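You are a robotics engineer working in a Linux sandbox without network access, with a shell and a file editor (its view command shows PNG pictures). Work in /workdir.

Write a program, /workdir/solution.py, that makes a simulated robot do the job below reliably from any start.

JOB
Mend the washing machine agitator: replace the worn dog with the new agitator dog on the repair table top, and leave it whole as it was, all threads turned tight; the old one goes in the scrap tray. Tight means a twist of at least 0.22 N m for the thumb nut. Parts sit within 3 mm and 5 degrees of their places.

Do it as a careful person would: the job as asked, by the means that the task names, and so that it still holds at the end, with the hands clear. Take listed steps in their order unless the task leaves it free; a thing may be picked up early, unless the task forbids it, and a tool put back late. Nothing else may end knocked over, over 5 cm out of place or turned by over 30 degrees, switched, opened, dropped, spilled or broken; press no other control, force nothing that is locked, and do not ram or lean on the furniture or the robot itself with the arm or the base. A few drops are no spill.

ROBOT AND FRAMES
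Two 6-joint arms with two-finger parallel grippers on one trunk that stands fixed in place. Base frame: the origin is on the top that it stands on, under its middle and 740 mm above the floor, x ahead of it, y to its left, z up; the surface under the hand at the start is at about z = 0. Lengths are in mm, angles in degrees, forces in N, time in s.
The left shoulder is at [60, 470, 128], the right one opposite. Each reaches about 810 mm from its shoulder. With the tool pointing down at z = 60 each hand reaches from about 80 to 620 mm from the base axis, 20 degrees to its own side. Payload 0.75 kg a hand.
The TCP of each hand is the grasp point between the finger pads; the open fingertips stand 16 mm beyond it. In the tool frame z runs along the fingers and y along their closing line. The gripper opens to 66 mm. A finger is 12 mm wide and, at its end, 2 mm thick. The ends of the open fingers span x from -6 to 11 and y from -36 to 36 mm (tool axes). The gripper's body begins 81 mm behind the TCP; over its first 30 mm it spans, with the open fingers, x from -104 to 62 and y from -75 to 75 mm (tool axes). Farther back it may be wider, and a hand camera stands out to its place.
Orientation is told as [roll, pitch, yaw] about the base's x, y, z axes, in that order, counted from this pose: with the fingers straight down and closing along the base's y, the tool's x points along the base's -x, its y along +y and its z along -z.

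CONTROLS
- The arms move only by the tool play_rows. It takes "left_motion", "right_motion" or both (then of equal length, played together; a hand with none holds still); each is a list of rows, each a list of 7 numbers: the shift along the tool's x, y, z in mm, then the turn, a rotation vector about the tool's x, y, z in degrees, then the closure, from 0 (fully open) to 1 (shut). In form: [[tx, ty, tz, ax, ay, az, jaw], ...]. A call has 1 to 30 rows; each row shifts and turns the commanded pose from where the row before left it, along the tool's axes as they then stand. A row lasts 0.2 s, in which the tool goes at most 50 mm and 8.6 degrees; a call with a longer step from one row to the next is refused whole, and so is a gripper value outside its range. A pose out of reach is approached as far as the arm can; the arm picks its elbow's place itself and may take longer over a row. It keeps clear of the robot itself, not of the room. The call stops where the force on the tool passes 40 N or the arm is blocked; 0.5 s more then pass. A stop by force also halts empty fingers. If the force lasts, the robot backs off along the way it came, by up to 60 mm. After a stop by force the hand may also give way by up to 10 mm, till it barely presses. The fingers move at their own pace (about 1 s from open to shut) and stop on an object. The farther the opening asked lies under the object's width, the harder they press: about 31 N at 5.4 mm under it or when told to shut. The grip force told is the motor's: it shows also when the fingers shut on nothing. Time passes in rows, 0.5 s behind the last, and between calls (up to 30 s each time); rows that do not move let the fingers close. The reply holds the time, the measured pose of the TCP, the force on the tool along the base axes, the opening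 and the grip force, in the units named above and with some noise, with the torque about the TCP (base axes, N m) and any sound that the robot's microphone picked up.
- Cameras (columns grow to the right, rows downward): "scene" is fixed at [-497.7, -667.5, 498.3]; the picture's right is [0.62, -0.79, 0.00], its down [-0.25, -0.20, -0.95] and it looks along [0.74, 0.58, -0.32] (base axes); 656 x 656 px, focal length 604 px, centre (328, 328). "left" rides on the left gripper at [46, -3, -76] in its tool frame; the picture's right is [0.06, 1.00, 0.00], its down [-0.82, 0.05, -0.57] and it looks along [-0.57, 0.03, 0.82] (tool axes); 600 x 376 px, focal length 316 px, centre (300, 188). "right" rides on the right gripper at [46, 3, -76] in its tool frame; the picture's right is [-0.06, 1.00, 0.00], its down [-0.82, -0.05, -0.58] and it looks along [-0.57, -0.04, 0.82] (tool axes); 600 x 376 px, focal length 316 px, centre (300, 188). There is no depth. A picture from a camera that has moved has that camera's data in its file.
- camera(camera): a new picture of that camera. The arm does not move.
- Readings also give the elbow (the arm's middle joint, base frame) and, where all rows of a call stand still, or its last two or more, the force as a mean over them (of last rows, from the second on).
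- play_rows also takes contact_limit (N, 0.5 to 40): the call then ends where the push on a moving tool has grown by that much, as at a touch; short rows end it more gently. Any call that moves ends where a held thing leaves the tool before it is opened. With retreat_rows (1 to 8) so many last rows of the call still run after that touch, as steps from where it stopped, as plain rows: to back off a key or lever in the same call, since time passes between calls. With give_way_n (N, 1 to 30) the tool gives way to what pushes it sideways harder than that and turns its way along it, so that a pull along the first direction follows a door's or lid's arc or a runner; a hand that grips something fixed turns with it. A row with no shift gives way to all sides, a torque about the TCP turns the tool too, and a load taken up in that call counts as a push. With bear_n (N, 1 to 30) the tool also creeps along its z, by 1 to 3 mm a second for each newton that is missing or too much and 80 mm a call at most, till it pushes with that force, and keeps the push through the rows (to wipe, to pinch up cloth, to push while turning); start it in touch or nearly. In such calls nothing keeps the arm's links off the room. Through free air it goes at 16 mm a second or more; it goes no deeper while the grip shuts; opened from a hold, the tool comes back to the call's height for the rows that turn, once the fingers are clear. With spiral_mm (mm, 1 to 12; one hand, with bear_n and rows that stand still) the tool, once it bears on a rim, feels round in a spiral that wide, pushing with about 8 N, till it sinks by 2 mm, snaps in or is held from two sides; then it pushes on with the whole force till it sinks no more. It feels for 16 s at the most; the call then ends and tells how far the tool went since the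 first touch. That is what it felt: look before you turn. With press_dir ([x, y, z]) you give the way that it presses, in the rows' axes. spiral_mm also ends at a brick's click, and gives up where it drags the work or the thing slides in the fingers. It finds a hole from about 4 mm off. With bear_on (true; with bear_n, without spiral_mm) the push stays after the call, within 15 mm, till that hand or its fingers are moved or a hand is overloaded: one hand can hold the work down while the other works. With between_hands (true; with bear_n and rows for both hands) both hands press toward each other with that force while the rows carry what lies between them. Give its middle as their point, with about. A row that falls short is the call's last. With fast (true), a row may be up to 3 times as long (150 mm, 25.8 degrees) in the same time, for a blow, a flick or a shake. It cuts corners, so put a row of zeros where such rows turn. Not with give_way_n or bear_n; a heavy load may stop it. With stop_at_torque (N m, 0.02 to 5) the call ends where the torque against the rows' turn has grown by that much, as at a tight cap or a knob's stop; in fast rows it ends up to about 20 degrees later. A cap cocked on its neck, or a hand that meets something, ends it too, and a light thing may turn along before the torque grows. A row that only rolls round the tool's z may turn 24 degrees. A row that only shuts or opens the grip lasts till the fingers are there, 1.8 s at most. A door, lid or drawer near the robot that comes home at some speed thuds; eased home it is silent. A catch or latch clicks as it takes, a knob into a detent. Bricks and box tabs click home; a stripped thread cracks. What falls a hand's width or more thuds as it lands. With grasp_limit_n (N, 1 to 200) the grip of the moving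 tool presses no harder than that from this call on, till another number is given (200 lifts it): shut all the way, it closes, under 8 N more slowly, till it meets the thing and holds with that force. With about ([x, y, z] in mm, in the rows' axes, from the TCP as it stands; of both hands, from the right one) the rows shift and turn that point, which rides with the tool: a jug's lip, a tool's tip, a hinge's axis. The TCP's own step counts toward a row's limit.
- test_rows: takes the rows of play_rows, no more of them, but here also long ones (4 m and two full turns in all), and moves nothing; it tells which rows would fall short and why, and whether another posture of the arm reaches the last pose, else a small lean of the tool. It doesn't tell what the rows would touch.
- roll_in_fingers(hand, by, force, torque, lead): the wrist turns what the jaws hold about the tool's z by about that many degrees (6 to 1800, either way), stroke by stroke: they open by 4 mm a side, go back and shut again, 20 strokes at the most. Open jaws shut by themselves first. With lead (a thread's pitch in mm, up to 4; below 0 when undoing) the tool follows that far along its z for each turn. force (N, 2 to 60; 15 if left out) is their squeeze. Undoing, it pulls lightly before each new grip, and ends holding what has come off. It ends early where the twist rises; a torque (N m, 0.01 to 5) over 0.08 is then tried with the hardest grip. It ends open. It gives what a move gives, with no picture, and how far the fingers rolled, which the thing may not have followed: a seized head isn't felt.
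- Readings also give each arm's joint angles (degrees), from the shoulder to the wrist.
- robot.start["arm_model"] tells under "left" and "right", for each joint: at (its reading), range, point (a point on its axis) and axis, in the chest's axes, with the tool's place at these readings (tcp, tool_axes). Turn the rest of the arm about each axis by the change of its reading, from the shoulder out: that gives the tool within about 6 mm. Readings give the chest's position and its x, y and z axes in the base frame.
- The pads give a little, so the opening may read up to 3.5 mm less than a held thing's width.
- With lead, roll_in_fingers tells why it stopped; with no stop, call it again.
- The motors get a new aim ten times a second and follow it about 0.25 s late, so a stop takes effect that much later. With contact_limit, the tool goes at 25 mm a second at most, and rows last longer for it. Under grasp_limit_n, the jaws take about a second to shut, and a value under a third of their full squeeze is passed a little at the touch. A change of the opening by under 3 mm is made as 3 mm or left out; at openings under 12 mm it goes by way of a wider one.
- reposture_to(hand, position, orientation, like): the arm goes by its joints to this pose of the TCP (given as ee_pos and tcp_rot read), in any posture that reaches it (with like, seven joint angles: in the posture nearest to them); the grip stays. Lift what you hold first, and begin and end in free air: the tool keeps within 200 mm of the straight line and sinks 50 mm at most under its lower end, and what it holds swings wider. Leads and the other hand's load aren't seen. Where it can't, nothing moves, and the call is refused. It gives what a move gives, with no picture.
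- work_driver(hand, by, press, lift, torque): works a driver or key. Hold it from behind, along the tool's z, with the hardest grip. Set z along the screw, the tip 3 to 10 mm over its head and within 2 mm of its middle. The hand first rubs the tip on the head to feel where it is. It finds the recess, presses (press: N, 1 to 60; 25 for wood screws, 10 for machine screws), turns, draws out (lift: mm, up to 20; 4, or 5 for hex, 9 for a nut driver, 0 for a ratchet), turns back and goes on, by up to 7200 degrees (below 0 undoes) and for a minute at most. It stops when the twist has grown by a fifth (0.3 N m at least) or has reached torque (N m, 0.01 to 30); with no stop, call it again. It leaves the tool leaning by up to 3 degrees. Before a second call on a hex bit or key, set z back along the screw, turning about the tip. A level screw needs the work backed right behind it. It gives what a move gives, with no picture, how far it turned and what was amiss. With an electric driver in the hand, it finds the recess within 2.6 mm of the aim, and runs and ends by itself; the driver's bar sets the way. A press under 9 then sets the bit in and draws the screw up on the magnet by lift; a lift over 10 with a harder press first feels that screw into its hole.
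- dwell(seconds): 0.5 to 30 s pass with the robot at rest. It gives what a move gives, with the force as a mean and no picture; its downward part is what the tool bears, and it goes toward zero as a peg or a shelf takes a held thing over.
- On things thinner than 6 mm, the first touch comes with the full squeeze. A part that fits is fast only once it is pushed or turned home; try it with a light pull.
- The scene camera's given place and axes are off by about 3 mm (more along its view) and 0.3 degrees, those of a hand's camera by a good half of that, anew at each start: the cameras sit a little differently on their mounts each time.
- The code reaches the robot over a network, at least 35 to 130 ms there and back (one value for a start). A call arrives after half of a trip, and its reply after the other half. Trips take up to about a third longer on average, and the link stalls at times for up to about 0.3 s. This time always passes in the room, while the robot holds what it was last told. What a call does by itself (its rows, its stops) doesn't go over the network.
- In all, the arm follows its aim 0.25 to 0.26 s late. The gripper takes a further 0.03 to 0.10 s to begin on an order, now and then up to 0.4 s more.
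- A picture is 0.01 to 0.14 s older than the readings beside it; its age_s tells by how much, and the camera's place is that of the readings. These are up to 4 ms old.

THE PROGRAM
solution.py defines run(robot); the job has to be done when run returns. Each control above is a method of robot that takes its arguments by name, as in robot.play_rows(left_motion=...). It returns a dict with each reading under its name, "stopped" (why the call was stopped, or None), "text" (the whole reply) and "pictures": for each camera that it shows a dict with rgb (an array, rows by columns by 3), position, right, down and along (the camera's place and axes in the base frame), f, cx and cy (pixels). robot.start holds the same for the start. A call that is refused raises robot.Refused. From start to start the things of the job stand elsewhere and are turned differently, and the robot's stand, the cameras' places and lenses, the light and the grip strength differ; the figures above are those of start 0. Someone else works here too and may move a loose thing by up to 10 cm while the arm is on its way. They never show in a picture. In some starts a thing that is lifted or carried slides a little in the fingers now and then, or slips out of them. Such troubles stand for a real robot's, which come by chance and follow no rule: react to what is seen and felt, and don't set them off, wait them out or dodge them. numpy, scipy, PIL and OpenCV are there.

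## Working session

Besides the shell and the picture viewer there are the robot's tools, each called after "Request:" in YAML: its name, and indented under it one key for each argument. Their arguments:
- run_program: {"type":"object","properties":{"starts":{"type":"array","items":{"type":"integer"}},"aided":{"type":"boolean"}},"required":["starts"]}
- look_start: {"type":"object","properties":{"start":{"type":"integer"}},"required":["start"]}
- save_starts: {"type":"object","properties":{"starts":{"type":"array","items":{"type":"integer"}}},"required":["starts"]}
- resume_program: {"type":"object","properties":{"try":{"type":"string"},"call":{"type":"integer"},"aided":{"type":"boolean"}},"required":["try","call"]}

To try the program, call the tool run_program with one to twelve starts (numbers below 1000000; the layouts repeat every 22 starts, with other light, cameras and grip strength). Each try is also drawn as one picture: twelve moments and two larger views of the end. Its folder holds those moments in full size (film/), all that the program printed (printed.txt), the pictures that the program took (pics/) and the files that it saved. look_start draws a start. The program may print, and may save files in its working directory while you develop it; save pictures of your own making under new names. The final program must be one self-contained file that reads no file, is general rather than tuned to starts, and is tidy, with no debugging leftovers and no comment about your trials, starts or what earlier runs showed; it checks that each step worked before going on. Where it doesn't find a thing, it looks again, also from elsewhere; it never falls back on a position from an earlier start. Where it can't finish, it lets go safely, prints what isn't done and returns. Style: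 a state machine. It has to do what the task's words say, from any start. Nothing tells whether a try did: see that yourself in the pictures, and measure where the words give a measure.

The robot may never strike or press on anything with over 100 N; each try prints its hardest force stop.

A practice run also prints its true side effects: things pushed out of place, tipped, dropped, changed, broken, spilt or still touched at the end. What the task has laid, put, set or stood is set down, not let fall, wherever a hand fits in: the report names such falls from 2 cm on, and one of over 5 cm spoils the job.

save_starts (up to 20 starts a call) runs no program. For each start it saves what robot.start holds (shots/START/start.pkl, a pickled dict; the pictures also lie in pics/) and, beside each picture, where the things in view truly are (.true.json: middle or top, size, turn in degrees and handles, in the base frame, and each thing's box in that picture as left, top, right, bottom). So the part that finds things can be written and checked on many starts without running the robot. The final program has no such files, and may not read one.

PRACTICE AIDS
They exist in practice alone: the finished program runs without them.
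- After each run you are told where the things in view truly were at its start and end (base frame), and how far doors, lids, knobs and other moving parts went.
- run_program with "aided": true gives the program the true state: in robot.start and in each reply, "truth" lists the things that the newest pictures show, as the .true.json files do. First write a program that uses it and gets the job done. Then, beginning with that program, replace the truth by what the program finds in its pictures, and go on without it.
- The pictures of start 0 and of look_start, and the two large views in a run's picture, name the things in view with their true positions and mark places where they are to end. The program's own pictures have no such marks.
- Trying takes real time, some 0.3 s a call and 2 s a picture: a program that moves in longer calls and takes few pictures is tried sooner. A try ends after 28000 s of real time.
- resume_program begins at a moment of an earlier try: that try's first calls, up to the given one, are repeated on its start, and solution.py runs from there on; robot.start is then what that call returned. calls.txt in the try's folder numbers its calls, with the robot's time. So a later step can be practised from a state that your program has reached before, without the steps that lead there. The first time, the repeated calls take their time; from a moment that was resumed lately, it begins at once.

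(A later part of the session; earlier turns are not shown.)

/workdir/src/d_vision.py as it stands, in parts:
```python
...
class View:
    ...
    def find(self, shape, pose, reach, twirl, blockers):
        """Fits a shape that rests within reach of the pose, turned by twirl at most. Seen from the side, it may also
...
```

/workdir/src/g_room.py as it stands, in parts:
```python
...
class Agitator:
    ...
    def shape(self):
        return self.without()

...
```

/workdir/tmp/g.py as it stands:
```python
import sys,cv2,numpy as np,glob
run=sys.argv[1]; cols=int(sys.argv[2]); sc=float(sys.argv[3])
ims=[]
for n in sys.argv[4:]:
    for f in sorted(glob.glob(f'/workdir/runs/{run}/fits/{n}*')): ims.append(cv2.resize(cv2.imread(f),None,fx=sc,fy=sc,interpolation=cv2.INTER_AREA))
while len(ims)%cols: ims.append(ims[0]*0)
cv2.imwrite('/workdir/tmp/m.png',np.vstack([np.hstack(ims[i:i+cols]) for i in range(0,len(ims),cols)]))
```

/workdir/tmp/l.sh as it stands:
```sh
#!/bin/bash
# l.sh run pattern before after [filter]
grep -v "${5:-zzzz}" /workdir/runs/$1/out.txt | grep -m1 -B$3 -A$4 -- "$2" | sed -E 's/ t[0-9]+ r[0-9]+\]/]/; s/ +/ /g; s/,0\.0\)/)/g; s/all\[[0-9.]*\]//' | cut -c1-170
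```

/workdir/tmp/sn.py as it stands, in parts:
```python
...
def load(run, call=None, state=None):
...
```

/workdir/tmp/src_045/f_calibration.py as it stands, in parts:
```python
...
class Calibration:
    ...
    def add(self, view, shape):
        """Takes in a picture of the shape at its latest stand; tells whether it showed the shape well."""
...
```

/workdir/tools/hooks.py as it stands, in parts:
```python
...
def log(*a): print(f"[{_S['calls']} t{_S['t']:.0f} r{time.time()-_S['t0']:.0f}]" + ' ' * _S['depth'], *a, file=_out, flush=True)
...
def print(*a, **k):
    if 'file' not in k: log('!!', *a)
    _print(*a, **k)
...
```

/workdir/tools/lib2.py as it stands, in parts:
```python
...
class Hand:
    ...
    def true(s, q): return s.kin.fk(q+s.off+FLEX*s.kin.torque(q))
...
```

View /workdir/tmp/m.png

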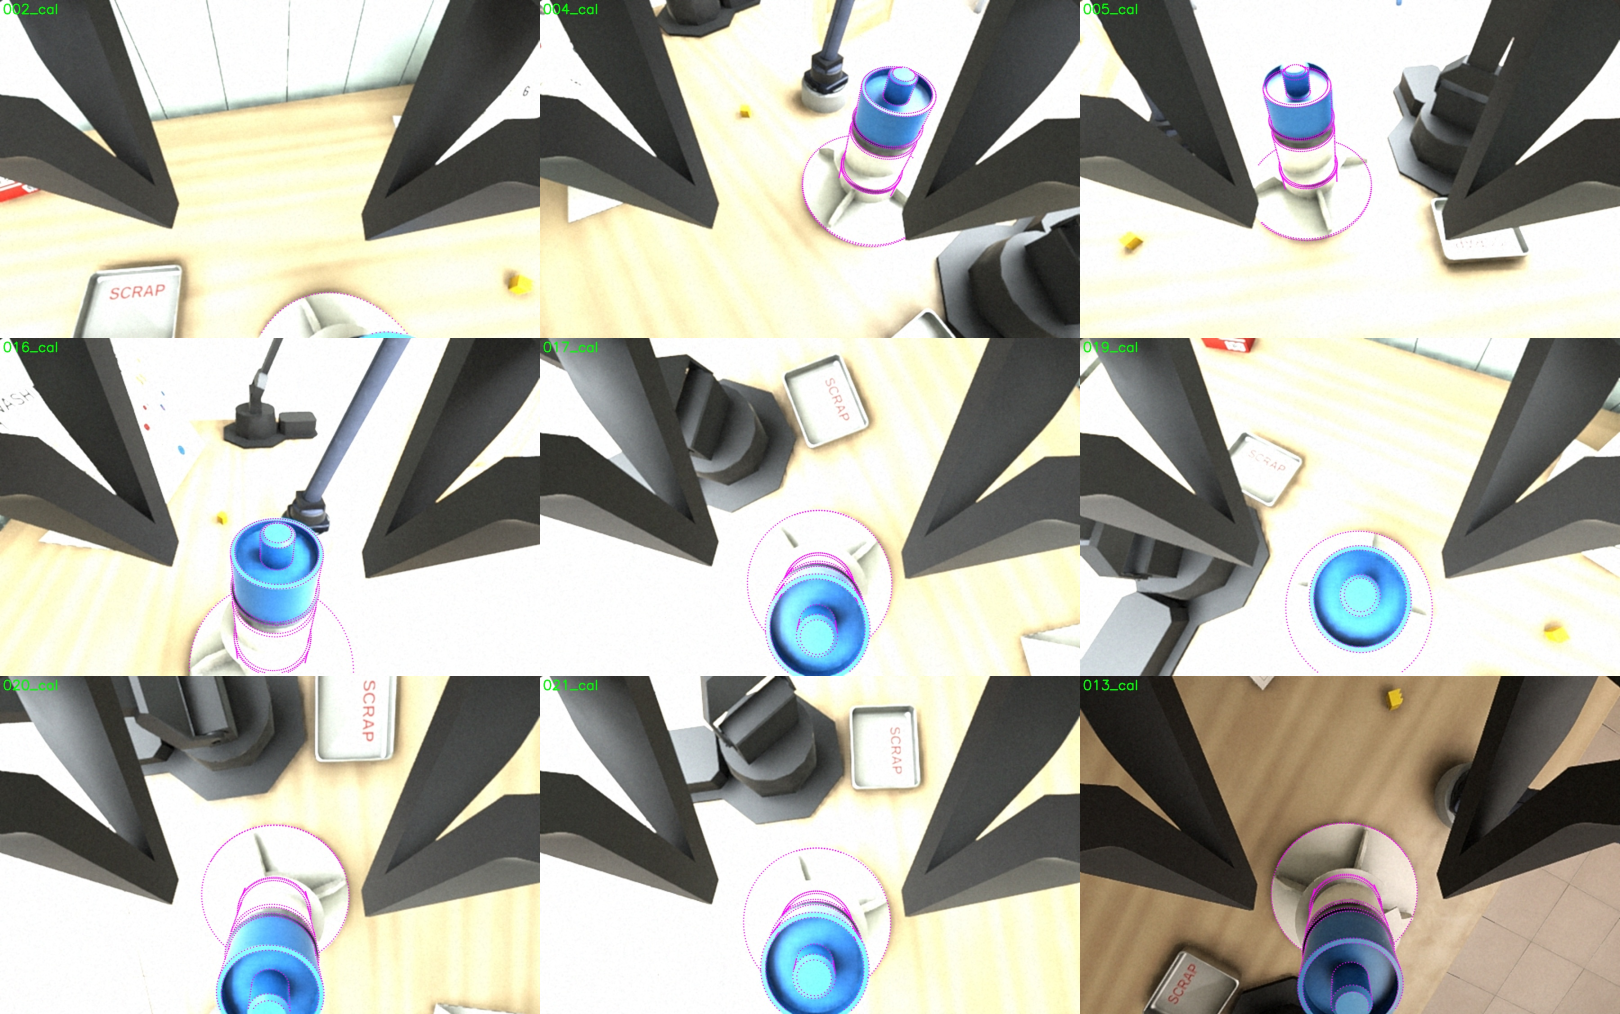

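```bash
cd /workdir; ls shots | wc -l; ls runs/054_start300/pics | head -5; cat > tmp/x1.py <<'E'
import glob,pickle,cv2,numpy as np,re,os
rows=[]
for f in sorted(glob.glob('/workdir/runs/04[3-9]_start*/views.pkl')+glob.glob('/workdir/runs/05*_start*/views.pkl')+glob.glob('/workdir/runs/03*_start*/views.pkl')):
    run=f.split('/')[3]; n=int(run.split('start')[1])
    if any(r[0]==n for r in rows): continue
    V=pickle.load(open(f,'rb'))
    if len(V)<16: continue
    for side in ('left','right'):
        ims=[cv2.imdecode(v['pic']['rgb'],1) for v in V[:12] if v['side']==side]
        if not ims: continue
        a=np.array(ims); rows.append((n,side,run,(a.max(-1)>=253).mean(),(a.min(-1)>=250).mean(),np.percentile(a[...,1],60),np.percentile(a[...,1],90)))
rows.sort(key=lambda r:-r[5])
print(len(rows))
for r in rows[:14]+rows[-6:]: print(r[:3],np.round(r[3:],2))
print(np.percentile([r[5] for r in rows],[0,10,25,50,75,90,100]))
E
python3 tmp/x1.py
```

```text
22
000_left.json
000_left.png
000_right.json
000_right.png
000_scene.json
114
(300, 'left', '054_start300') [5.00e-01 2.40e-01 2.53e+02 2.55e+02]
(121, 'left', '045_start121') [3.00e-02 1.00e-02 1.85e+02 2.23e+02]
(12, 'right', '030_start12') [5.00e-02 2.00e-02 1.84e+02 2.37e+02]
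(304, 'left', '054_start304') [2.00e-02 1.00e-02 1.82e+02 2.19e+02]
(6, 'right', '034_start6') [6.00e-02 0.00e+00 1.80e+02 2.41e+02]
(120, 'right', '045_start120') [1.00e-02 0.00e+00 1.76e+02 2.14e+02]
(8, 'right', '030_start8') [1.00e-02 0.00e+00 1.75e+02 2.15e+02]
(108, 'right', '037_start108') [  0.   0. 175. 211.]
(18, 'left', '030_start18') [  0.   0. 174. 206.]
(0, 'left', '033_start0') [1.00e-02 0.00e+00 1.74e+02 2.06e+02]
(20, 'right', '033_start20') [  0.   0. 174. 217.]
(307, 'left', '054_start307') [1.00e-02 1.00e-02 1.72e+02 2.16e+02]
(9, 'left', '034_start9') [  0.   0. 171. 206.]
(310, 'left', '054_start310') [  0.   0. 169. 200.]
(43, 'right', '033_start43') [  0.   0. 116. 168.]
(102, 'left', '037_start102') [  0.   0. 110. 141.]
(112, 'right', '045_start112') [  0.   0. 108. 149.]
(107, 'right', '037_start107') [  0.   0. 107. 158.]
(307, 'right', '054_start307') [  0.   0. 106. 156.]
(106, 'right', '037_start106') [  0.   0.  94. 135.]
[ 94.   124.6  134.25 144.5  158.   171.7  253.  ]
```

```bash
cd /workdir; python3 - <<'E'
import cv2,glob,numpy as np
fs=sorted(glob.glob('runs/054_start300/pics/*.png'))[:3]; print(fs)
ims=[cv2.imread(f) for f in fs]; ims=[cv2.resize(i,(int(i.shape[1]*376/i.shape[0]),376)) for i in ims]
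cv2.imwrite('tmp/m.png',np.hstack(ims))
E
```

```text
['runs/054_start300/pics/000_left.png', 'runs/054_start300/pics/000_right.png', 'runs/054_start300/pics/000_scene.png']
```

View /workdir/tmp/m.png

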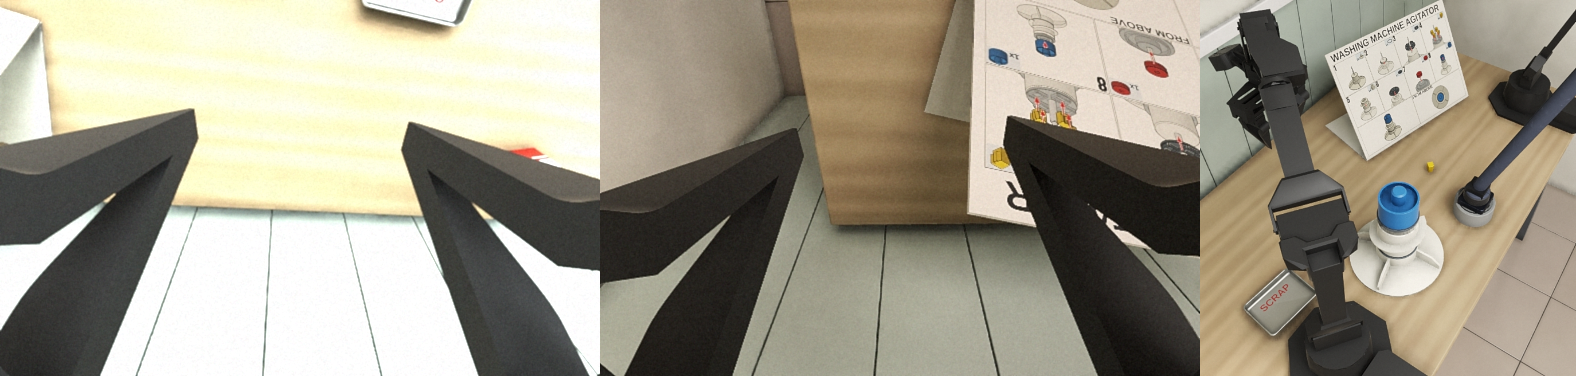

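Request:
save_starts:
  starts: [400,401,402,403,404,405,406,407,408,409,410,411,412,413,414,415,416,417,418,419]

```text
shots/400: start.pkl, pics/000_scene.true.json, pics/000_right.true.json, pics/000_left.true.json
shots/401: start.pkl, pics/000_scene.true.json, pics/000_right.true.json, pics/000_left.true.json
shots/402: start.pkl, pics/000_scene.true.json, pics/000_right.true.json, pics/000_left.true.json
shots/403: start.pkl, pics/000_scene.true.json, pics/000_right.true.json, pics/000_left.true.json
shots/404: start.pkl, pics/000_scene.true.json, pics/000_right.true.json, pics/000_left.true.json
shots/405: start.pkl, pics/000_scene.true.json, pics/000_right.true.json, pics/000_left.true.json
shots/406: start.pkl, pics/000_scene.true.json, pics/000_right.true.json, pics/000_left.true.json
shots/407: start.pkl, pics/000_scene.true.json, pics/000_right.true.json, pics/000_left.true.json
shots/408: start.pkl, pics/000_scene.true.json, pics/000_right.true.json, pics/000_left.true.json
shots/409: start.pkl, pics/000_scene.true.json, pics/000_right.true.json, pics/000_left.true.json
shots/410: start.pkl, pics/000_scene.true.json, pics/000_right.true.json, pics/000_left.true.json
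shots/411: start.pkl, pics/000_scene.true.json, pics/000_right.true.json, pics/000_left.true.json
shots/412: start.pkl, pics/000_scene.true.json, pics/000_right.true.json, pics/000_left.true.json
shots/413: start.pkl, pics/000_scene.true.json, pics/000_right.true.json, pics/000_left.true.json
shots/414: start.pkl, pics/000_scene.true.json, pics/000_right.true.json, pics/000_left.true.json
shots/415: start.pkl, pics/000_scene.true.json, pics/000_right.true.json, pics/000_left.true.json
shots/416: start.pkl, pics/000_scene.true.json, pics/000_right.true.json, pics/000_left.true.json
shots/417: start.pkl, pics/000_scene.true.json, pics/000_right.true.json, pics/000_left.true.json
shots/418: start.pkl, pics/000_scene.true.json, pics/000_right.true.json, pics/000_left.true.json
shots/419: start.pkl, pics/000_scene.true.json, pics/000_right.true.json, pics/000_left.true.json
```

Request:
save_starts:
  starts: [420,421,422,423,424,425,426,427,428,429,430,431,432,433,434,435,436,437,438,439]

```text
shots/420: start.pkl, pics/000_scene.true.json, pics/000_right.true.json, pics/000_left.true.json
shots/421: start.pkl, pics/000_scene.true.json, pics/000_right.true.json, pics/000_left.true.json
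shots/422: start.pkl, pics/000_scene.true.json, pics/000_right.true.json, pics/000_left.true.json
shots/423: start.pkl, pics/000_scene.true.json, pics/000_right.true.json, pics/000_left.true.json
shots/424: start.pkl, pics/000_scene.true.json, pics/000_right.true.json, pics/000_left.true.json
shots/425: start.pkl, pics/000_scene.true.json, pics/000_right.true.json, pics/000_left.true.json
shots/426: start.pkl, pics/000_scene.true.json, pics/000_right.true.json, pics/000_left.true.json
shots/427: start.pkl, pics/000_scene.true.json, pics/000_right.true.json, pics/000_left.true.json
shots/428: start.pkl, pics/000_scene.true.json, pics/000_right.true.json, pics/000_left.true.json
shots/429: start.pkl, pics/000_scene.true.json, pics/000_right.true.json, pics/000_left.true.json
shots/430: start.pkl, pics/000_scene.true.json, pics/000_right.true.json, pics/000_left.true.json
shots/431: start.pkl, pics/000_scene.true.json, pics/000_right.true.json, pics/000_left.true.json
shots/432: start.pkl, pics/000_scene.true.json, pics/000_right.true.json, pics/000_left.true.json
shots/433: start.pkl, pics/000_scene.true.json, pics/000_right.true.json, pics/000_left.true.json
shots/434: start.pkl, pics/000_scene.true.json, pics/000_right.true.json, pics/000_left.true.json
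shots/435: start.pkl, pics/000_scene.true.json, pics/000_right.true.json, pics/000_left.true.json
shots/436: start.pkl, pics/000_scene.true.json, pics/000_right.true.json, pics/000_left.true.json
shots/437: start.pkl, pics/000_scene.true.json, pics/000_right.true.json, pics/000_left.true.json
shots/438: start.pkl, pics/000_scene.true.json, pics/000_right.true.json, pics/000_left.true.json
shots/439: start.pkl, pics/000_scene.true.json, pics/000_right.true.json, pics/000_left.true.json
```

Request:
save_starts:
  starts: [440,441,442,443,444,445,446,447,448,449,450,451,452,453,454,455,456,457,458,459]

```text
shots/440: start.pkl, pics/000_scene.true.json, pics/000_right.true.json, pics/000_left.true.json
shots/441: start.pkl, pics/000_scene.true.json, pics/000_right.true.json, pics/000_left.true.json
shots/442: start.pkl, pics/000_scene.true.json, pics/000_right.true.json, pics/000_left.true.json
shots/443: start.pkl, pics/000_scene.true.json, pics/000_right.true.json, pics/000_left.true.json
shots/444: start.pkl, pics/000_scene.true.json, pics/000_right.true.json, pics/000_left.true.json
shots/445: start.pkl, pics/000_scene.true.json, pics/000_right.true.json, pics/000_left.true.json
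shots/446: start.pkl, pics/000_scene.true.json, pics/000_right.true.json, pics/000_left.true.json
shots/447: start.pkl, pics/000_scene.true.json, pics/000_right.true.json, pics/000_left.true.json
shots/448: start.pkl, pics/000_scene.true.json, pics/000_right.true.json, pics/000_left.true.json
shots/449: start.pkl, pics/000_scene.true.json, pics/000_right.true.json, pics/000_left.true.json
shots/450: start.pkl, pics/000_scene.true.json, pics/000_right.true.json, pics/000_left.true.json
shots/451: start.pkl, pics/000_scene.true.json, pics/000_right.true.json, pics/000_left.true.json
shots/452: start.pkl, pics/000_scene.true.json, pics/000_right.true.json, pics/000_left.true.json
shots/453: start.pkl, pics/000_scene.true.json, pics/000_right.true.json, pics/000_left.true.json
shots/454: start.pkl, pics/000_scene.true.json, pics/000_right.true.json, pics/000_left.true.json
shots/455: start.pkl, pics/000_scene.true.json, pics/000_right.true.json, pics/000_left.true.json
shots/456: start.pkl, pics/000_scene.true.json, pics/000_right.true.json, pics/000_left.true.json
shots/457: start.pkl, pics/000_scene.true.json, pics/000_right.true.json, pics/000_left.true.json
shots/458: start.pkl, pics/000_scene.true.json, pics/000_right.true.json, pics/000_left.true.json
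shots/459: start.pkl, pics/000_scene.true.json, pics/000_right.true.json, pics/000_left.true.json
```

Request:
save_starts:
  starts: [460,461,462,463,464,465,466,467,468,469,470,471,472,473,474,475,476,477,478,479]

```text
shots/460: start.pkl, pics/000_scene.true.json, pics/000_right.true.json, pics/000_left.true.json
shots/461: start.pkl, pics/000_scene.true.json, pics/000_right.true.json, pics/000_left.true.json
shots/462: start.pkl, pics/000_scene.true.json, pics/000_right.true.json, pics/000_left.true.json
shots/463: start.pkl, pics/000_scene.true.json, pics/000_right.true.json, pics/000_left.true.json
shots/464: start.pkl, pics/000_scene.true.json, pics/000_right.true.json, pics/000_left.true.json
shots/465: start.pkl, pics/000_scene.true.json, pics/000_right.true.json, pics/000_left.true.json
shots/466: start.pkl, pics/000_scene.true.json, pics/000_right.true.json, pics/000_left.true.json
shots/467: start.pkl, pics/000_scene.true.json, pics/000_right.true.json, pics/000_left.true.json
shots/468: start.pkl, pics/000_scene.true.json, pics/000_right.true.json, pics/000_left.true.json
shots/469: start.pkl, pics/000_scene.true.json, pics/000_right.true.json, pics/000_left.true.json
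shots/470: start.pkl, pics/000_scene.true.json, pics/000_right.true.json, pics/000_left.true.json
shots/471: start.pkl, pics/000_scene.true.json, pics/000_right.true.json, pics/000_left.true.json
shots/472: start.pkl, pics/000_scene.true.json, pics/000_right.true.json, pics/000_left.true.json
shots/473: start.pkl, pics/000_scene.true.json, pics/000_right.true.json, pics/000_left.true.json
shots/474: start.pkl, pics/000_scene.true.json, pics/000_right.true.json, pics/000_left.true.json
shots/475: start.pkl, pics/000_scene.true.json, pics/000_right.true.json, pics/000_left.true.json
shots/476: start.pkl, pics/000_scene.true.json, pics/000_right.true.json, pics/000_left.true.json
shots/477: start.pkl, pics/000_scene.true.json, pics/000_right.true.json, pics/000_left.true.json
shots/478: start.pkl, pics/000_scene.true.json, pics/000_right.true.json, pics/000_left.true.json
shots/479: start.pkl, pics/000_scene.true.json, pics/000_right.true.json, pics/000_left.true.json
```

Request:
save_starts:
  starts: [480,481,482,483,484,485,486,487,488,489,490,491,492,493,494,495,496,497,498,499]

```text
shots/480: start.pkl, pics/000_scene.true.json, pics/000_right.true.json, pics/000_left.true.json
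shots/481: start.pkl, pics/000_scene.true.json, pics/000_right.true.json, pics/000_left.true.json
shots/482: start.pkl, pics/000_scene.true.json, pics/000_right.true.json, pics/000_left.true.json
shots/483: start.pkl, pics/000_scene.true.json, pics/000_right.true.json, pics/000_left.true.json
shots/484: start.pkl, pics/000_scene.true.json, pics/000_right.true.json, pics/000_left.true.json
shots/485: start.pkl, pics/000_scene.true.json, pics/000_right.true.json, pics/000_left.true.json
shots/486: start.pkl, pics/000_scene.true.json, pics/000_right.true.json, pics/000_left.true.json
shots/487: start.pkl, pics/000_scene.true.json, pics/000_right.true.json, pics/000_left.true.json
shots/488: start.pkl, pics/000_scene.true.json, pics/000_right.true.json, pics/000_left.true.json
shots/489: start.pkl, pics/000_scene.true.json, pics/000_right.true.json, pics/000_left.true.json
shots/490: start.pkl, pics/000_scene.true.json, pics/000_right.true.json, pics/000_left.true.json
shots/491: start.pkl, pics/000_scene.true.json, pics/000_right.true.json, pics/000_left.true.json
shots/492: start.pkl, pics/000_scene.true.json, pics/000_right.true.json, pics/000_left.true.json
shots/493: start.pkl, pics/000_scene.true.json, pics/000_right.true.json, pics/000_left.true.json
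shots/494: start.pkl, pics/000_scene.true.json, pics/000_right.true.json, pics/000_left.true.json
shots/495: start.pkl, pics/000_scene.true.json, pics/000_right.true.json, pics/000_left.true.json
shots/496: start.pkl, pics/000_scene.true.json, pics/000_right.true.json, pics/000_left.true.json
shots/497: start.pkl, pics/000_scene.true.json, pics/000_right.true.json, pics/000_left.true.json
shots/498: start.pkl, pics/000_scene.true.json, pics/000_right.true.json, pics/000_left.true.json
shots/499: start.pkl, pics/000_scene.true.json, pics/000_right.true.json, pics/000_left.true.json
```

```bash
cd /workdir; cat > tmp/x2.py <<'E'
import glob,pickle,cv2,numpy as np
rows=[]
for f in sorted(glob.glob('/workdir/shots/*/start.pkl')):
    n=int(f.split('/')[3]); d=pickle.load(open(f,'rb'))
    for side in ('left','right','scene'):
        a=np.asarray(d['pictures'][side]['rgb']); g=a[...,1].astype(np.float32)
        noise=np.median(abs(cv2.Laplacian(g,-1)))
        rows.append((n,side,np.percentile(g,65),(a.max(-1)>=253).mean(),noise,np.log(a[...,0].mean()/a[...,2].mean())))
for kind in (('left','right'),('scene',)):
    R=[r for r in rows if r[1] in kind]
    for k,name in ((2,'level'),(3,'sat'),(4,'noise'),(5,'warm')):
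        R.sort(key=lambda r:r[k]); print(kind,name,'low',[(r[0],r[1][0],round(float(r[k]),2)) for r in R[:4]],'high',[(r[0],r[1][0],round(float(r[k]),2)) for r in R[-7:]])
E
python3 tmp/x2.py
```

```text
('left', 'right') level low [(408, 'r', 104.0), (434, 'r', 106.0), (442, 'r', 108.0), (461, 'r', 111.0)] high [(495, 'l', 194.0), (438, 'r', 195.0), (12, 'r', 197.0), (409, 'l', 198.0), (454, 'r', 203.0), (491, 'l', 206.0), (451, 'l', 212.0)]
('left', 'right') sat low [(408, 'r', 0.0), (434, 'r', 0.0), (442, 'r', 0.0), (461, 'r', 0.0)] high [(12, 'r', 0.03), (443, 'r', 0.03), (451, 'l', 0.03), (454, 'r', 0.04), (491, 'r', 0.06), (6, 'r', 0.1), (491, 'l', 0.12)]
('left', 'right') noise low [(480, 'r', 2.0), (489, 'r', 2.0), (475, 'r', 2.0), (415, 'r', 2.0)] high [(486, 'r', 6.0), (4, 'r', 6.0), (498, 'r', 6.0), (413, 'r', 6.0), (18, 'r', 6.0), (14, 'r', 6.0), (414, 'l', 6.0)]
('left', 'right') warm low [(487, 'r', -0.02), (402, 'l', -0.01), (431, 'l', -0.01), (444, 'r', 0.01)] high [(476, 'l', 0.32), (467, 'r', 0.32), (435, 'l', 0.35), (492, 'l', 0.35), (415, 'r', 0.36), (411, 'l', 0.39), (478, 'l', 0.57)]
('scene',) level low [(420, 's', 105.0), (434, 's', 122.0), (416, 's', 124.0), (415, 's', 126.0)] high [(2, 's', 172.0), (7, 's', 172.0), (457, 's', 173.0), (1, 's', 176.0), (404, 's', 176.0), (428, 's', 176.0), (471, 's', 188.0)]
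('scene',) sat low [(420, 's', 0.0), (434, 's', 0.0), (498, 's', 0.0), (432, 's', 0.0)] high [(0, 's', 0.0), (404, 's', 0.0), (428, 's', 0.0), (471, 's', 0.0), (10, 's', 0.0), (441, 's', 0.01), (488, 's', 0.01)]
('scene',) noise low [(434, 's', 2.0), (492, 's', 2.0), (400, 's', 2.0), (5, 's', 2.0)] high [(454, 's', 6.0), (407, 's', 6.0), (465, 's', 6.0), (7, 's', 6.0), (16, 's', 6.0), (410, 's', 6.0), (404, 's', 6.0)]
('scene',) warm low [(431, 's', -0.04), (402, 's', -0.03), (15, 's', -0.02), (448, 's', -0.02)] high [(446, 's', 0.26), (13, 's', 0.26), (414, 's', 0.28), (491, 's', 0.28), (11, 's', 0.29), (422, 's', 0.32), (415, 's', 0.33)]
```

```bash
cd /workdir; grep -E 'workplace|new dog' runs/054_start304/out.txt | sed -E 's/ t[0-9]+ r[0-9]+\]/]/; s/ +/ /g; s/all\[.*//' | cut -c1-200 | head -12; ls runs/054_start304 | grep snap | tr '\n' ' '; tmp/l.sh 054_start304 'STATE DOG_IN' 0 22 'settle' | sed -E 's/all\[.*//'
```

```text
[50] locate new dog
[53] sight new dog (20.0,-200.0,0.0|-0.0,0.0) 18.0 1.0 -> True (14.3,-194.2,-0.1|30.1,0.0) T(19,-205,0|105,0) #22 e0.44 c0.58 
[53] workplace -> right (228.5,-190.0,0.0|-0.0,0.0) worn dogNone sleeve(290.0,-425.0,0.0|-60.0,0.0) retainer(240.0,-600.0,0.0|-120.0,0.0) nut(365.0,-600.0,0.0|180.0,0.0) cup(440.0,-100.0,0.0|-0.0,0.0)
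[387] put_on new dog
[393] approach new dog 
[397] sight new dog (14.3,-194.2,-0.1|30.1,0.0) 14.0 1.0 -> True (11.9,-189.6,0.5|106.4,0.0) T(19,-205,0|105,0) #73 e0.74 c0.54 
[397] !! While trying to set in the new dog: no hand can bring the new dog to its place.
[404] put_on new dog
[409] approach new dog 
[409] !! While trying to set in the new dog: no hand can bring the new dog to its place.
[413] put_on new dog
[418] approach new dog 
snap_0_CALIBRATE.pkl snap_125_NUT_OFF.pkl snap_234_RETAINER_OFF.pkl snap_273_SLEEVE_OFF.pkl snap_310_DOG_OUT.pkl snap_387_DOG_IN.pkl snap_404_DOG_IN.pkl snap_413_DOG_IN.pkl snap_422_DOG_IN.pkl snap_431_DOG_IN.pkl snap_440_DOG_IN.pkl snap_44_SURVEY.pkl snap_53_CUP_OFF.pkl snap_92_SLIDE_OUT.pkl [387] STATE DOG_IN cpu 63 mem 352
[387] put_on new dog
[388] fly left (260.0,470.0,360.0|-0.0) -> miss [-0.8 -0.2 0.84] q [ 1. -24. 87. -3. 116. 1.]
[389] fly right (213.0,-206.6,257.1|57.5) -> miss [-2.94 0.72 0.55] q [ 64. -10. 96. -7. 92. 2.]
[390] grip 66.0 -> 66.0 (210.8,-206.6,257.8|57.2,0.3)
[391] sight agitator (221.1,-194.0,1.1|-147.5) 14.0 1.0 -> True (220.9,-195.5,0.9|-146.9) T(225,-198,0|-56,0) #71 e0.70 c0.57 
[391] sight agitator (220.9,-195.5,0.9|-146.9) 6.0 -> True (220.9,-195.5,0.8|-146.9) T(225,-198,0|-56,0) #71 e0.71 c0.57 
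[392] fly right (198.0,-210.5,245.0|33.1) -> miss [2.8 1.54 0.09] q [ 65. -11. 100. -7. 89. 27.]
[393] sight agitator (220.9,-195.5,0.8|-146.9) 14.0 1.0 -> True (220.8,-195.3,1.1|-147.1) T(225,-198,0|-56,0) #72 e0.69 c0.60 
[393] approach new dog 
[394] grip 32.0 -> 31.9 (201.3,-209.5,245.1|32.9,0.4)
[396] fly right (19.1,-198.7,62.0|137.1,47.0) -> miss [ 2.28 -5.35 -0.16] q [ 72. -12. 154. 65. 42. -126.]
[397] sight new dog (14.3,-194.2,-0.1|30.1) 14.0 1.0 -> True (11.9,-189.6,0.5|106.4) T(19,-205,0|105,0) #73 e0.74 c0.54 
[397] !! While trying to set in the new dog: no hand can bring the new dog to its place.
[397] recover 
[398] grip 43.8 -> 43.8 (257.9,470.2,360.9|-0.0,0.1)
[399] grip 66.0 -> 65.8 (257.6,470.3,361.1|-0.0,0.1)
[400] grip 43.9 -> 43.9 (21.6,-203.0,62.3|136.3,46.4)
[401] grip 66.0 -> 66.0 (21.8,-202.6,62.5|136.2,46.5)
[401] locate agitator
[403] fly right (203.2,-235.4,321.1|60.0) -> miss [-0.32 3.5 -0.7 ] q [ 62. -12. 86. -7. 104. -3.]
[404] sight agitator (220.8,-195.3,1.1|-147.1) 67.0 1.0 -> True (220.1,-196.4,1.2|-147.1) T(225,-198,0|-56,0) #74 e0.73 c0.56 
[404] STATE DOG_IN cpu 67 mem 352
```

```bash
cd /workdir; tmp/l.sh 054_start309 'STATE CUP_OFF' 0 40 'settle' | sed -E 's/all\[.*//'; ls runs/054_start309/fits | sed -n '24,40p' | tr '\n' ' '
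```

```text
[56] STATE CUP_OFF cpu 33 mem 360
[56] take_off cup
[56] approach cup 
[57] grip 54.0 -> 54.1 (259.7,469.4,360.0|0.0,0.2)
[58] fly right (260.0,-470.0,360.0|-0.0) -> miss [ 0.08 -0.71 0.58] q [ -1. -24. 87. 1. 117. -1.]
[59] fly left (138.5,229.9,294.2|-150.0,15.0) -> miss [ 0.31 -0.71 -0.08] q [-60. -20. 99. -16. 99. 86.]
[60] sight agitator (136.4,228.7,0.0|-0.0) 14.0 1.0 -> True (136.3,229.6,-0.5|0.0) T(142,231,0|-90,0) #24 e0.93 c0.29 
[65] lower (138.4,230.8,232.7|-150.0,15.0) 7.0 -> 2.0 at (138.8,230.0,234.7|-149.9,15.1) F 2.9
[66] sight agitator (136.3,229.6,-0.5|0.0) 14.0 0.0 -> True (137.2,230.1,-0.1|0.0) T(142,231,0|-90,0) #25 e0.85 c0.28 
[68] >> heard: pop
[68] grip 0.0 -> 28.6 (138.6,231.1,233.5|-150.1,14.9)
[69] >> heard: snap
[69] grip 54.0 -> 53.7 (139.2,230.4,233.6|-150.1,14.9)
[70] grip 0.0 -> 28.6 (138.9,230.8,233.6|-150.1,14.9)
[70] lift left
[71] >> heard: pop
[73] pull 25.0 -> True F -3.4 (139.3,230.6,243.4|-150.4,14.8)
[76] behold cup change [-0.18 0.51 0.68 -0.79 -0.31 0.01] hold [16.74 0.51 71.39] (137.9,227.3,221.1|-0.1,0.2) T(143,228,221|-90,1) #26 e0.87 c0.60 
[76] set_down left (515.0,225.0,0.0|120.0)
[77] >> heard: thud
[77] >> stopped in row 6 (left hand): the held thing left the tool; the commanded pose is now the measured one
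[77] !! While trying to take off the cup: the cup has left the fingers.
[77] recover 
[78] grip 12.0 -> 11.9 (139.5,228.0,350.6|-150.0,0.1)
[79] grip 66.0 -> 65.6 (139.6,228.1,350.6|-150.0,0.1)
[80] grip 66.0 -> 66.0 (260.0,-470.3,360.3|-0.2,0.5)
[80] mounted cup
[81] fly left (165.5,249.8,356.8|-140.0) -> miss [ 0.59 1.01 -0.06] q [-65. -16. 82. -0. 113. 75.]
[82] sight agitator (137.2,230.1,-0.1|0.0) 20.0 -> False (137.2,230.1,-0.1|0.0) T(142,232,0|-90,0) #27 e0.36 c0.54 
[83] fly left (148.7,243.7,359.0|40.0,15.0) -> miss [ 0.68 -0.27 -1.69] q [ -57. -19. 86. -16. 110. -104.]
[84] sight agitator (137.2,230.1,-0.1|0.0) 20.0 -> True (136.0,229.4,-0.9|0.0) T(142,232,0|-90,0) #28 e0.53 c0.51 
[84] gauge cup -> None seat 161.0 T(118,214,141|-76,29) #28 e0.36 c0.47 
[85] fly left (260.0,470.0,360.0|-0.0) -> miss [ 1.28 -1.19 -0.38] q [ -1. -24. 88. -0. 115. -1.]
[86] fly right (173.0,36.1,374.6|100.0,30.0) -> miss [-0.71 -0.97 1.76] q [ 72. 27. 27. 14. 100. -24.]
[87] sight agitator (136.0,229.4,-0.9|0.0) 20.0 -> True (137.1,231.8,-0.8|0.0) T(142,232,0|-90,0) #29 e0.42 c0.24 
[87] gauge cup -> None seat 161.0 T(118,214,141|-76,29) #29 e0.33 c0.49 
[87] locate cup
[88] fly right (260.0,-470.0,360.0|-0.0) -> miss [ 0.77 1. -1.23] q [ -0. -24. 88. 1. 117. -1.]
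[89] fly left (126.5,308.5,215.5|-80.0,15.0) -> miss [-1.08 -0.16 -0.56] q [-63. -45. 131. -5. 80. 16.]
[90] sight cup (137.2,230.1,0.0|0.0) 33.0 1.0 -> False (137.2,230.1,0.0|0.0) T(118,214,141|-76,29) #30 e0.47 c-0.48 
[91] fly left (260.0,470.0,360.0|-0.0) -> miss [-2.22 -0.72 -1.21] q [ -1. -24. 88. -0. 115. -1.]
027_agitator.jpg 028_agitator.jpg 028_gaugecup.jpg 029_agitator.jpg 029_gaugecup.jpg 030_cup.jpg 031_cup.jpg 032_cup.jpg 033_cup.jpg 034_cup.jpg 035_cup.jpg 036_cup.jpg 037_cup.jpg 038_agitator.jpg 039_agitator.jpg 040_agitator.jpg 041_agitator.jpg 
```

```bash
cd /workdir; python3 tmp/g.py 054_start309 3 0.4 027 028_g 029_g 030 036 038; tmp/l.sh 054_start309 'locate cup' 0 30 'settle\|fly' | sed -E 's/all\[.*//' | head -14; tmp/l.sh 054_start305 'left the fingers' 7 12 'settle\|grip' | sed -E 's/all\[.*//';  tmp/l.sh 054_start311 'left the fingers' 7 12 'settle\|grip' | sed -E 's/all\[.*//'
```

```text
[87] locate cup
[90] sight cup (137.2,230.1,0.0|0.0) 33.0 1.0 -> False (137.2,230.1,0.0|0.0) T(118,214,141|-76,29) #30 e0.47 c-0.48 
[93] sight cup (76.5,-115.5,0.0|0.0) 33.0 1.0 -> False (137.2,230.1,0.0|0.0) T(118,214,141|-76,29) #31 e0.47 c-0.60 
[95] sight cup (76.5,-115.5,0.0|0.0) 33.0 1.0 -> False (137.2,230.1,0.0|0.0) T(118,214,141|-76,29) #32 e0.57 c-0.38 
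[98] sight cup (76.5,-42.0,0.0|0.0) 33.0 1.0 -> False (137.2,230.1,0.0|0.0) T(118,214,141|-76,29) #33 e0.46 c-0.41 
[103] sight cup (76.5,-42.0,0.0|0.0) 33.0 1.0 -> False (137.2,230.1,0.0|0.0) T(118,214,141|-76,29) #34 e0.55 c-0.48 
[107] sight cup (87.0,-252.0,0.0|0.0) 33.0 1.0 -> False (137.2,230.1,0.0|0.0) T(118,214,141|-76,29) #35 e0.29 c-0.62 
[110] sight cup (87.0,-252.0,0.0|0.0) 33.0 1.0 -> False (137.2,230.1,0.0|0.0) T(118,214,141|-76,29) #36 e0.26 c-0.42 
[112] sight cup (87.0,-84.0,0.0|0.0) 33.0 1.0 -> False (137.2,230.1,0.0|0.0) T(118,214,141|-76,29) #37 e0.54 c-0.54 
[113] !! While trying to take off the cup: there is no clear way for the left arm.
[113] recover 
[114] grip 66.0 -> 65.6 (261.4,469.3,359.9|0.0,0.2)
[115] grip 66.0 -> 66.0 (261.5,-468.6,360.2|0.0)
[115] locate agitator
[504] lower (263.7,-449.7,24.0|-0.1) 7.0 -> 3.4 at (264.1,-449.1,27.4|-0.1,0.7) F 2.2
[505] sight retainer (263.7,-449.7,0.0|-60.1) 14.0 0.0 -> True (263.5,-450.0,0.7|-60.1) T(263,-450,0|-155,0) #89 e0.84 c0.75 
[511] lift right
[513] pull 25.0 -> True F -4.5 (260.1,-449.1,30.6|-0.0)
[516] behold retainer change [ 0.11 -0.35 0.09 -0.2 -0.14 -0. ] hold [-0.87 -0.35 24.04] (258.6,-450.6,34.9|-60.0,0.1) T(258,-450,34|-155,0) #90 e0.83 c0.70 
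[516] insert right retainer 2.7
[517] >> stopped in row 5 (right hand): the held thing left the tool; the commanded pose is now the measured one
[517] !! While trying to put on the retainer: the retainer has left the fingers.
[517] recover 
[521] locate retainer
[522] fly right (244.9,-369.1,141.5|20.0) -> miss [ 0.23 -0.05 -1.15] q [ 30. -25. 132. -2. 74. 10.]
[523] sight retainer (260.5,-361.0,0.0|-34.0) 34.5 1.0 -> True (266.3,-403.9,-0.9|-34.0) T(265,-403,0|-150,0) #91 e0.91 c0.85 
[523] STATE RETAINER_ON cpu 66 mem 484
[523] put_on retainer
[525] fly right (265.1,-147.0,245.0|59.9) -> miss [-0.13 0.26 0.33] q [58. 5. 81. -2. 95. -1.]
[526] sight agitator (265.1,-147.0,0.9|174.7) 14.0 1.0 -> True (265.1,-147.0,0.9|174.7) T(262,-146,0|-95,0) #92 e0.74 c0.51 
[526] approach retainer 
[529] fly right (266.3,-403.9,58.1|26.0) -> miss [-0.29 0.06 0.11] q [ 19. -16. 142. -2. 55. -7.]
[530] sight retainer (266.3,-403.9,-0.9|-34.0) 14.0 1.0 -> True (266.6,-403.9,0.2|-34.0) T(265,-403,0|-150,0) #93 e0.96 c0.82 
[535] lower (266.6,-403.9,24.2|26.0) 7.0 -> 0.6 at (264.8,-404.1,24.8|25.8,0.1) F 2.7
[231] fly left (202.2,188.0,246.0|-60.0) -> miss [ 0.43 -0.2 1.16] q [-62. -8. 96. -6. 91. -0.]
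[232] sight agitator (202.2,188.0,0.3|-0.0) 14.0 1.0 -> True (202.4,188.0,-0.2|-0.0) T(203,183,0|-114,0) #49 e0.92 c0.56 
[239] lower (202.4,188.0,179.8|-60.0) 7.0 -> 0.4 at (202.8,187.4,180.2|-59.9,0.2) F 4.1
[240] sight agitator (202.4,188.0,-0.2|-0.0) 14.0 0.0 -> True (202.3,187.5,-0.1|-0.0) T(203,183,0|-114,0) #50 e0.94 c0.49 
[241] lift left
[244] pull 25.0 -> True F -3.3 (203.7,186.8,188.1|-59.8,0.1)
[246] >> stopped in row 8 (left hand): the held thing left the tool; the commanded pose is now the measured one
[246] !! While trying to take off the retainer: the retainer has left the fingers.
[246] recover 
[250] mounted retainer
[251] fly left (188.7,221.2,353.4|-60.0) -> miss [ 0.44 -0.54 -1.16] q [-61. -10. 77. -5. 112. 0.]
[252] sight agitator (202.3,187.5,-0.1|-0.0) 20.0 -> True (202.5,188.7,-0.7|-0.0) T(203,183,0|-114,0) #51 e0.76 c0.77 
[252] gauge retainer -> -1.0 seat 156.0 T(204,183,156|-106,0) #51 e0.98 c0.89 
[252] STATE RETAINER_OFF cpu 45 mem 418
[252] take_off retainer
[252] approach retainer 
[254] fly left (202.5,188.7,246.0|-60.0) -> miss [ 0.62 -0.12 -0.06] q [-61. -8. 96. -6. 91. 0.]
[255] sight agitator (202.5,188.7,-0.7|-0.0) 14.0 1.0 -> True (202.7,187.5,-0.1|-0.0) T(203,183,0|-114,0) #52 e0.93 c0.58 
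[261] lower (202.7,187.5,179.9|-60.0) 7.0 -> 0.0 at (202.3,187.0,179.9|-60.3,0.1) F 4.0
[262] sight agitator (202.7,187.5,-0.1|-0.0) 14.0 0.0 -> True (202.7,186.7,0.1|-0.0) T(203,183,0|-114,0) #53 e0.91 c0.50 
```

View /workdir/tmp/m.png

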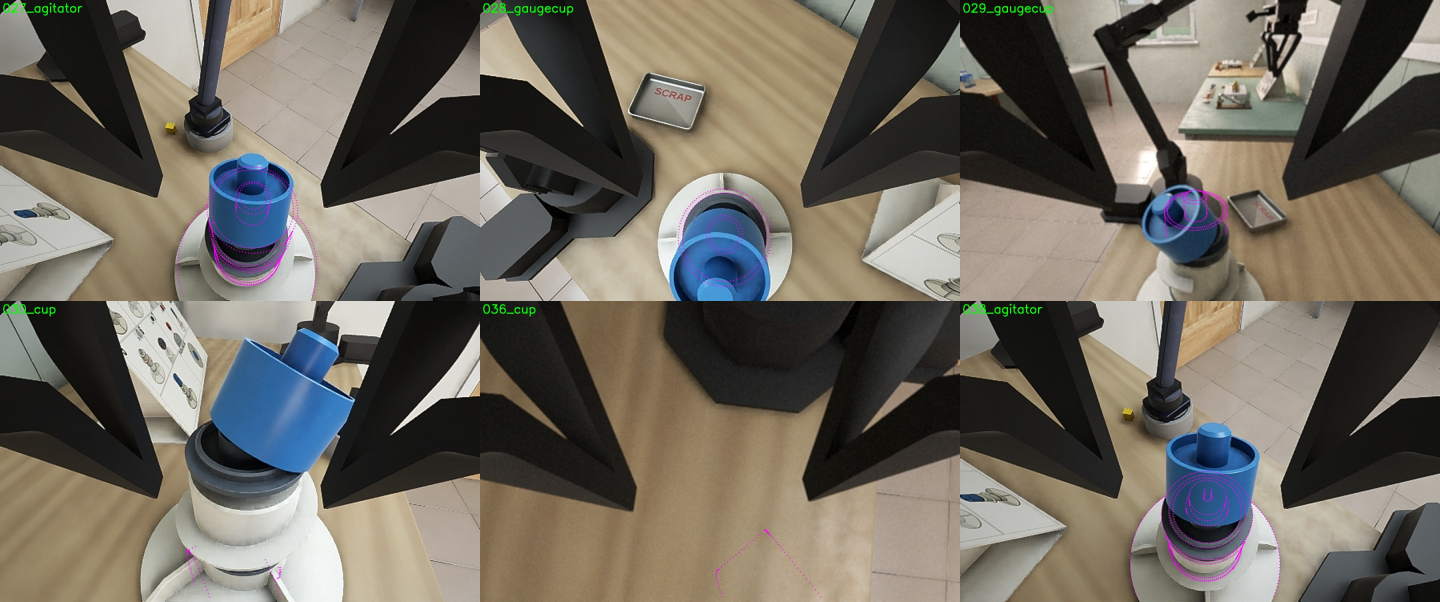

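```bash
cd /workdir; cat > tmp/slips2.py <<'E'
import glob,re,os
seen={}; tot=set()
for d in sorted(glob.glob('/workdir/runs/*_start*')):
    run=os.path.basename(d); n=int(run.split('start')[1])
    if not os.path.exists(d+'/printed.txt'): continue
    p=open(d+'/printed.txt').read(); o=open(d+'/out.txt').read() if os.path.exists(d+'/out.txt') else ''
    if 'DROP' in o: continue
    if 'mended' in p or 'Not done' in p: tot.add(n)
    for m in re.finditer(r'While trying to (.*?): the (.*?) has left the fingers',p):
        i=o.find(m.group(0)); after=re.findall(r'(?:sight|gauge) '+m.group(2)+r'.*?(T\([^)]*\))',o[i:]) if i>=0 else []
        seen.setdefault((n,m.group(1)),[]).append((run[:3],'ok' if 'mended' in p else 'FAIL',after[:1]))
print(len(tot))
for k,v in seen.items(): print(k,v[-2:])
E
python3 tmp/slips2.py
```

```text
71
(12, 'take off the cup') [('030', 'FAIL', [])]
(1, 'take off the cup') [('033', 'ok', [])]
(2, 'take off the sleeve') [('033', 'FAIL', [])]
(19, 'unscrew the nut') [('036', 'FAIL', [])]
(206, 'take off the retainer') [('046', 'FAIL', [])]
(210, 'put on the sleeve') [('046', 'FAIL', [])]
(305, 'put on the retainer') [('054', 'ok', [])]
(309, 'take off the cup') [('054', 'FAIL', [])]
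(311, 'take off the retainer') [('054', 'ok', [])]
```

```bash
cd /workdir; cat tmp/slips.py; python3 tmp/slips.py | tail -25 | cut -c1-200
```

```text
import glob,re
for f in sorted(glob.glob('/workdir/runs/0*/out.txt')):
    L=open(f).read().split('\n')
    for k,l in enumerate(L):
        m=re.search(r'to (.*): the (.*) has left the fingers',l)
        if m and not any('DROP' in x for x in L[k-3:k]):
            ctx=[x for x in L[:k] if re.search(r'\] +(lift|set_down|insert|slide|approach|turn_nut|behold|fly|lower|pull|press_cup) ',x)][-1]
            nxt=[re.search(r'T\(.*?\)',x) for x in L[k:k+40] if re.search(rf'(sight|gauge) +{m[2]}',x)]
            print(f.split('/')[-2],m[1][:22],'|',m[2],'|',re.sub(r' +',' ',ctx.split(']',1)[1])[:70],'|',[n[0] for n in nxt if n][:1])
030_start12 take off the cup | cup |  set_down left (415.0,450.0,0.0|120.0,0.0) | ['T(124,246,-6|-140,90)']
033_start1 take off the cup | cup |  pull 25.0 -> True F -3.4 (141.2,232.7,241.1|-119.8,15.0) | ['T(142,231,163|-85,0)']
033_start2 take off the sleeve | sleeve |  set_down right (415.0,-225.0,0.0|-0.0,0.0) | ['T(413,-220,0|-89,0)']
034_start16 take off the retainer | retainer |  set_down left (490.0,525.0,0.0|120.0,0.0) | ['T(486,457,0|30,0)']
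035_start16 take off the cup | cup |  set_down left (415.0,600.0,0.0|60.0,0.0) | ['T(443,513,0|-24,0)']
035_start2 unscrew the nut | nut |  set_down right (190.0,-600.0,0.0|60.0,0.0) | ['T(197,-593,0|-102,0)']
036_start1 take off the cup | cup |  set_down left (515.0,600.0,0.0|180.0,0.0) | ['T(442,435,0|38,0)']
036_start19 unscrew the nut | nut |  behold nut change [ 0.32 0.37 -1.55 -0.42 0.15 -0. ] hold [ 0.5 0.37  | ['T(232,-310,0|-90,180)']
052_start16 take off the sleeve | sleeve |  set_down left (422.0,354.8,67.0|-60.0,73.0) | ['T(393,323,0|-17,0)']
054_start305 put on the retainer | retainer |  insert right retainer 2.7 | ['T(265,-403,0|-150,0)']
054_start309 take off the cup | cup |  set_down left (515.0,225.0,0.0|120.0,0.0) | ['T(118,214,141|-76,29)']
054_start311 take off the retainer | retainer |  pull 25.0 -> True F -3.3 (203.7,186.8,188.1|-59.8,0.1) | ['T(204,183,156|-106,0)']
```

```bash
cd /workdir; python3 - <<'E'
import pickle,glob,json,numpy as np
d=pickle.load(open('shots/0/start.pkl','rb'))
for s in ('left','right'):
    m=d['arm_model'][s]; print(s,[(j['range']) for j in m['joints']] if 'joints' in m else m)
rows=[]
for f in sorted(glob.glob('shots/*/pics/000_scene.true.json')):
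    n=int(f.split('/')[1]); T={}
    for c in ('scene','left','right'):
        t=json.load(open(f.replace('scene',c))); t=t if isinstance(t,list) else t.get('things',t)
        for o in t: T[o['name']]=o
    g=lambda k: tuple(int(v) for v in (T[k].get('middle') or T[k].get('centre'))[:2]) if k in T else None
    rows.append((n%22,n,g('agitator base'),g('agitator dog'),g('scrap tray')))
rows.sort()
last=None
for r in rows:
    if r[0]!=last: print(); print(r[0],end=': '); last=r[0]
    if r[0] in (18,0,1) : print(r[1:],end=' ')
    else: print(r[3],end=' ')
E
```

```text
left {'at': [-0.04, -16.51, 0.0, 81.73, -0.11, 115.76, -0.21], 'range': [[-175.0, 175.0], [-104.0, 70.0], [0.0, 0.0], [2.0, 178.0], [-175.0, 175.0], [-105.0, 126.0], [-175.0, 175.0]], 'point': [[60.0, 470.0, -48.0], [60.0, 470.0, 0.0], [60.0, 470.0, 0.0], [31.8, 470.0, 304.6], [213.4, 470.1, 388.4], [304.2, 470.2, 430.3], [302.4, 470.3, 325.6]], 'axis': [[0.0, 0.0, -1.0], [-0.0007, 1.0, 0.0], [0.0, 0.0, 0.0], [-0.0007, 1.0, 0.0], [-0.9079, -0.0006, -0.4192], [-0.0015, 1.0, 0.0017], [0.017, -0.0017, 0.9999]], 'slides': [False, False, False, False, False, False, False], 'tcp': [300.9, 470.5, 230.6], 'tool_axes': [[-0.9999, 0.0014, 0.0162], [0.0014, 1.0, 0.0017], [-0.0162, 0.0017, -0.9999]]}
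right {'at': [35.38, -13.68, 0.0, 77.92, 0.05, 116.76, 35.3], 'range': [[-175.0, 175.0], [-104.0, 70.0], [0.0, 0.0], [2.0, 178.0], [-175.0, 175.0], [-105.0, 126.0], [-175.0, 175.0]], 'point': [[60.0, -470.0, -48.0], [60.0, -470.0, 0.0], [60.0, -470.0, 0.0], [49.3, -477.6, 305.6], [196.2, -373.3, 392.5], [269.6, -321.1, 436.0], [268.1, -322.1, 331.3]], 'axis': [[0.0, 0.0, 1.0], [-0.5791, 0.8153, 0.0], [0.0, 0.0, 0.0], [-0.5791, 0.8153, 0.0], [0.7343, 0.5215, 0.4346], [-0.5794, 0.8151, 0.0008], [-0.0148, -0.0095, -0.9998]], 'slides': [False, False, False, False, False, False, False], 'tcp': [266.7, -323.0, 236.3], 'tool_axes': [[-0.9999, -0.001, 0.014], [-0.0011, 1.0, -0.0095], [-0.014, -0.0095, -0.9999]]}

0: (0, (199, -99), (39, -170), None) (418, (199, -99), (39, -170), None) (440, (199, -99), (39, -170), None) (462, (199, -99), (39, -170), None) (484, (199, -99), (39, -170), None) 
1: (1, (142, 231), None, (253, 484)) (419, (142, 231), None, (253, 484)) (441, (142, 231), (52, -67), (253, 484)) (463, (142, 231), None, (253, 484)) (485, (142, 231), (52, -67), (253, 484)) 
2: (237, -472) (237, -472) (237, -472) None (237, -472) 
3: (271, -76) (271, -76) (271, -76) (271, -76) (271, -76) 
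4: None (276, -449) (276, -449) (276, -449) None (276, -449) 
5: (270, -486) (270, -486) (270, -486) (270, -486) (270, -486) (270, -486) 
6: (158, -273) (158, -273) (158, -273) (158, -273) (158, -273) (158, -273) 
7: (212, -98) (212, -98) (212, -98) (212, -98) (212, -98) (212, -98) 
8: (140, 11) (140, 11) (140, 11) (140, 11) (140, 11) (140, 11) 
9: (200, -362) (200, -362) (200, -362) (200, -362) (200, -362) None 
10: (171, -53) (171, -53) (171, -53) (171, -53) (171, -53) (171, -53) 
11: (217, -67) (217, -67) (217, -67) (217, -67) (217, -67) (217, -67) 
12: (235, -280) (235, -280) (235, -280) (235, -280) (235, -280) (235, -280) 
13: (240, -414) (240, -414) (240, -414) (240, -414) (240, -414) (240, -414) 
14: (161, -62) (161, -62) (161, -62) (161, -62) (161, -62) (161, -62) 
15: (240, -401) (240, -401) (240, -401) (240, -401) (240, -401) (240, -401) 
16: (176, -31) (176, -31) (176, -31) (176, -31) (176, -31) 
17: (178, -128) (178, -128) (178, -128) (178, -128) (178, -128) 
18: (18, (211, -142), (19, -205), None) (414, (211, -142), (19, -205), None) (436, (211, -142), (19, -205), None) (458, (211, -142), (19, -205), None) (480, (211, -142), (19, -205), None) 
19: (209, -341) (209, -341) (209, -341) (209, -341) (209, -341) 
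20: (279, -5) (279, -5) (279, -5) (279, -5) (279, -5) 
21: (224, -323) (224, -323) (224, -323) None (224, -323) 
```

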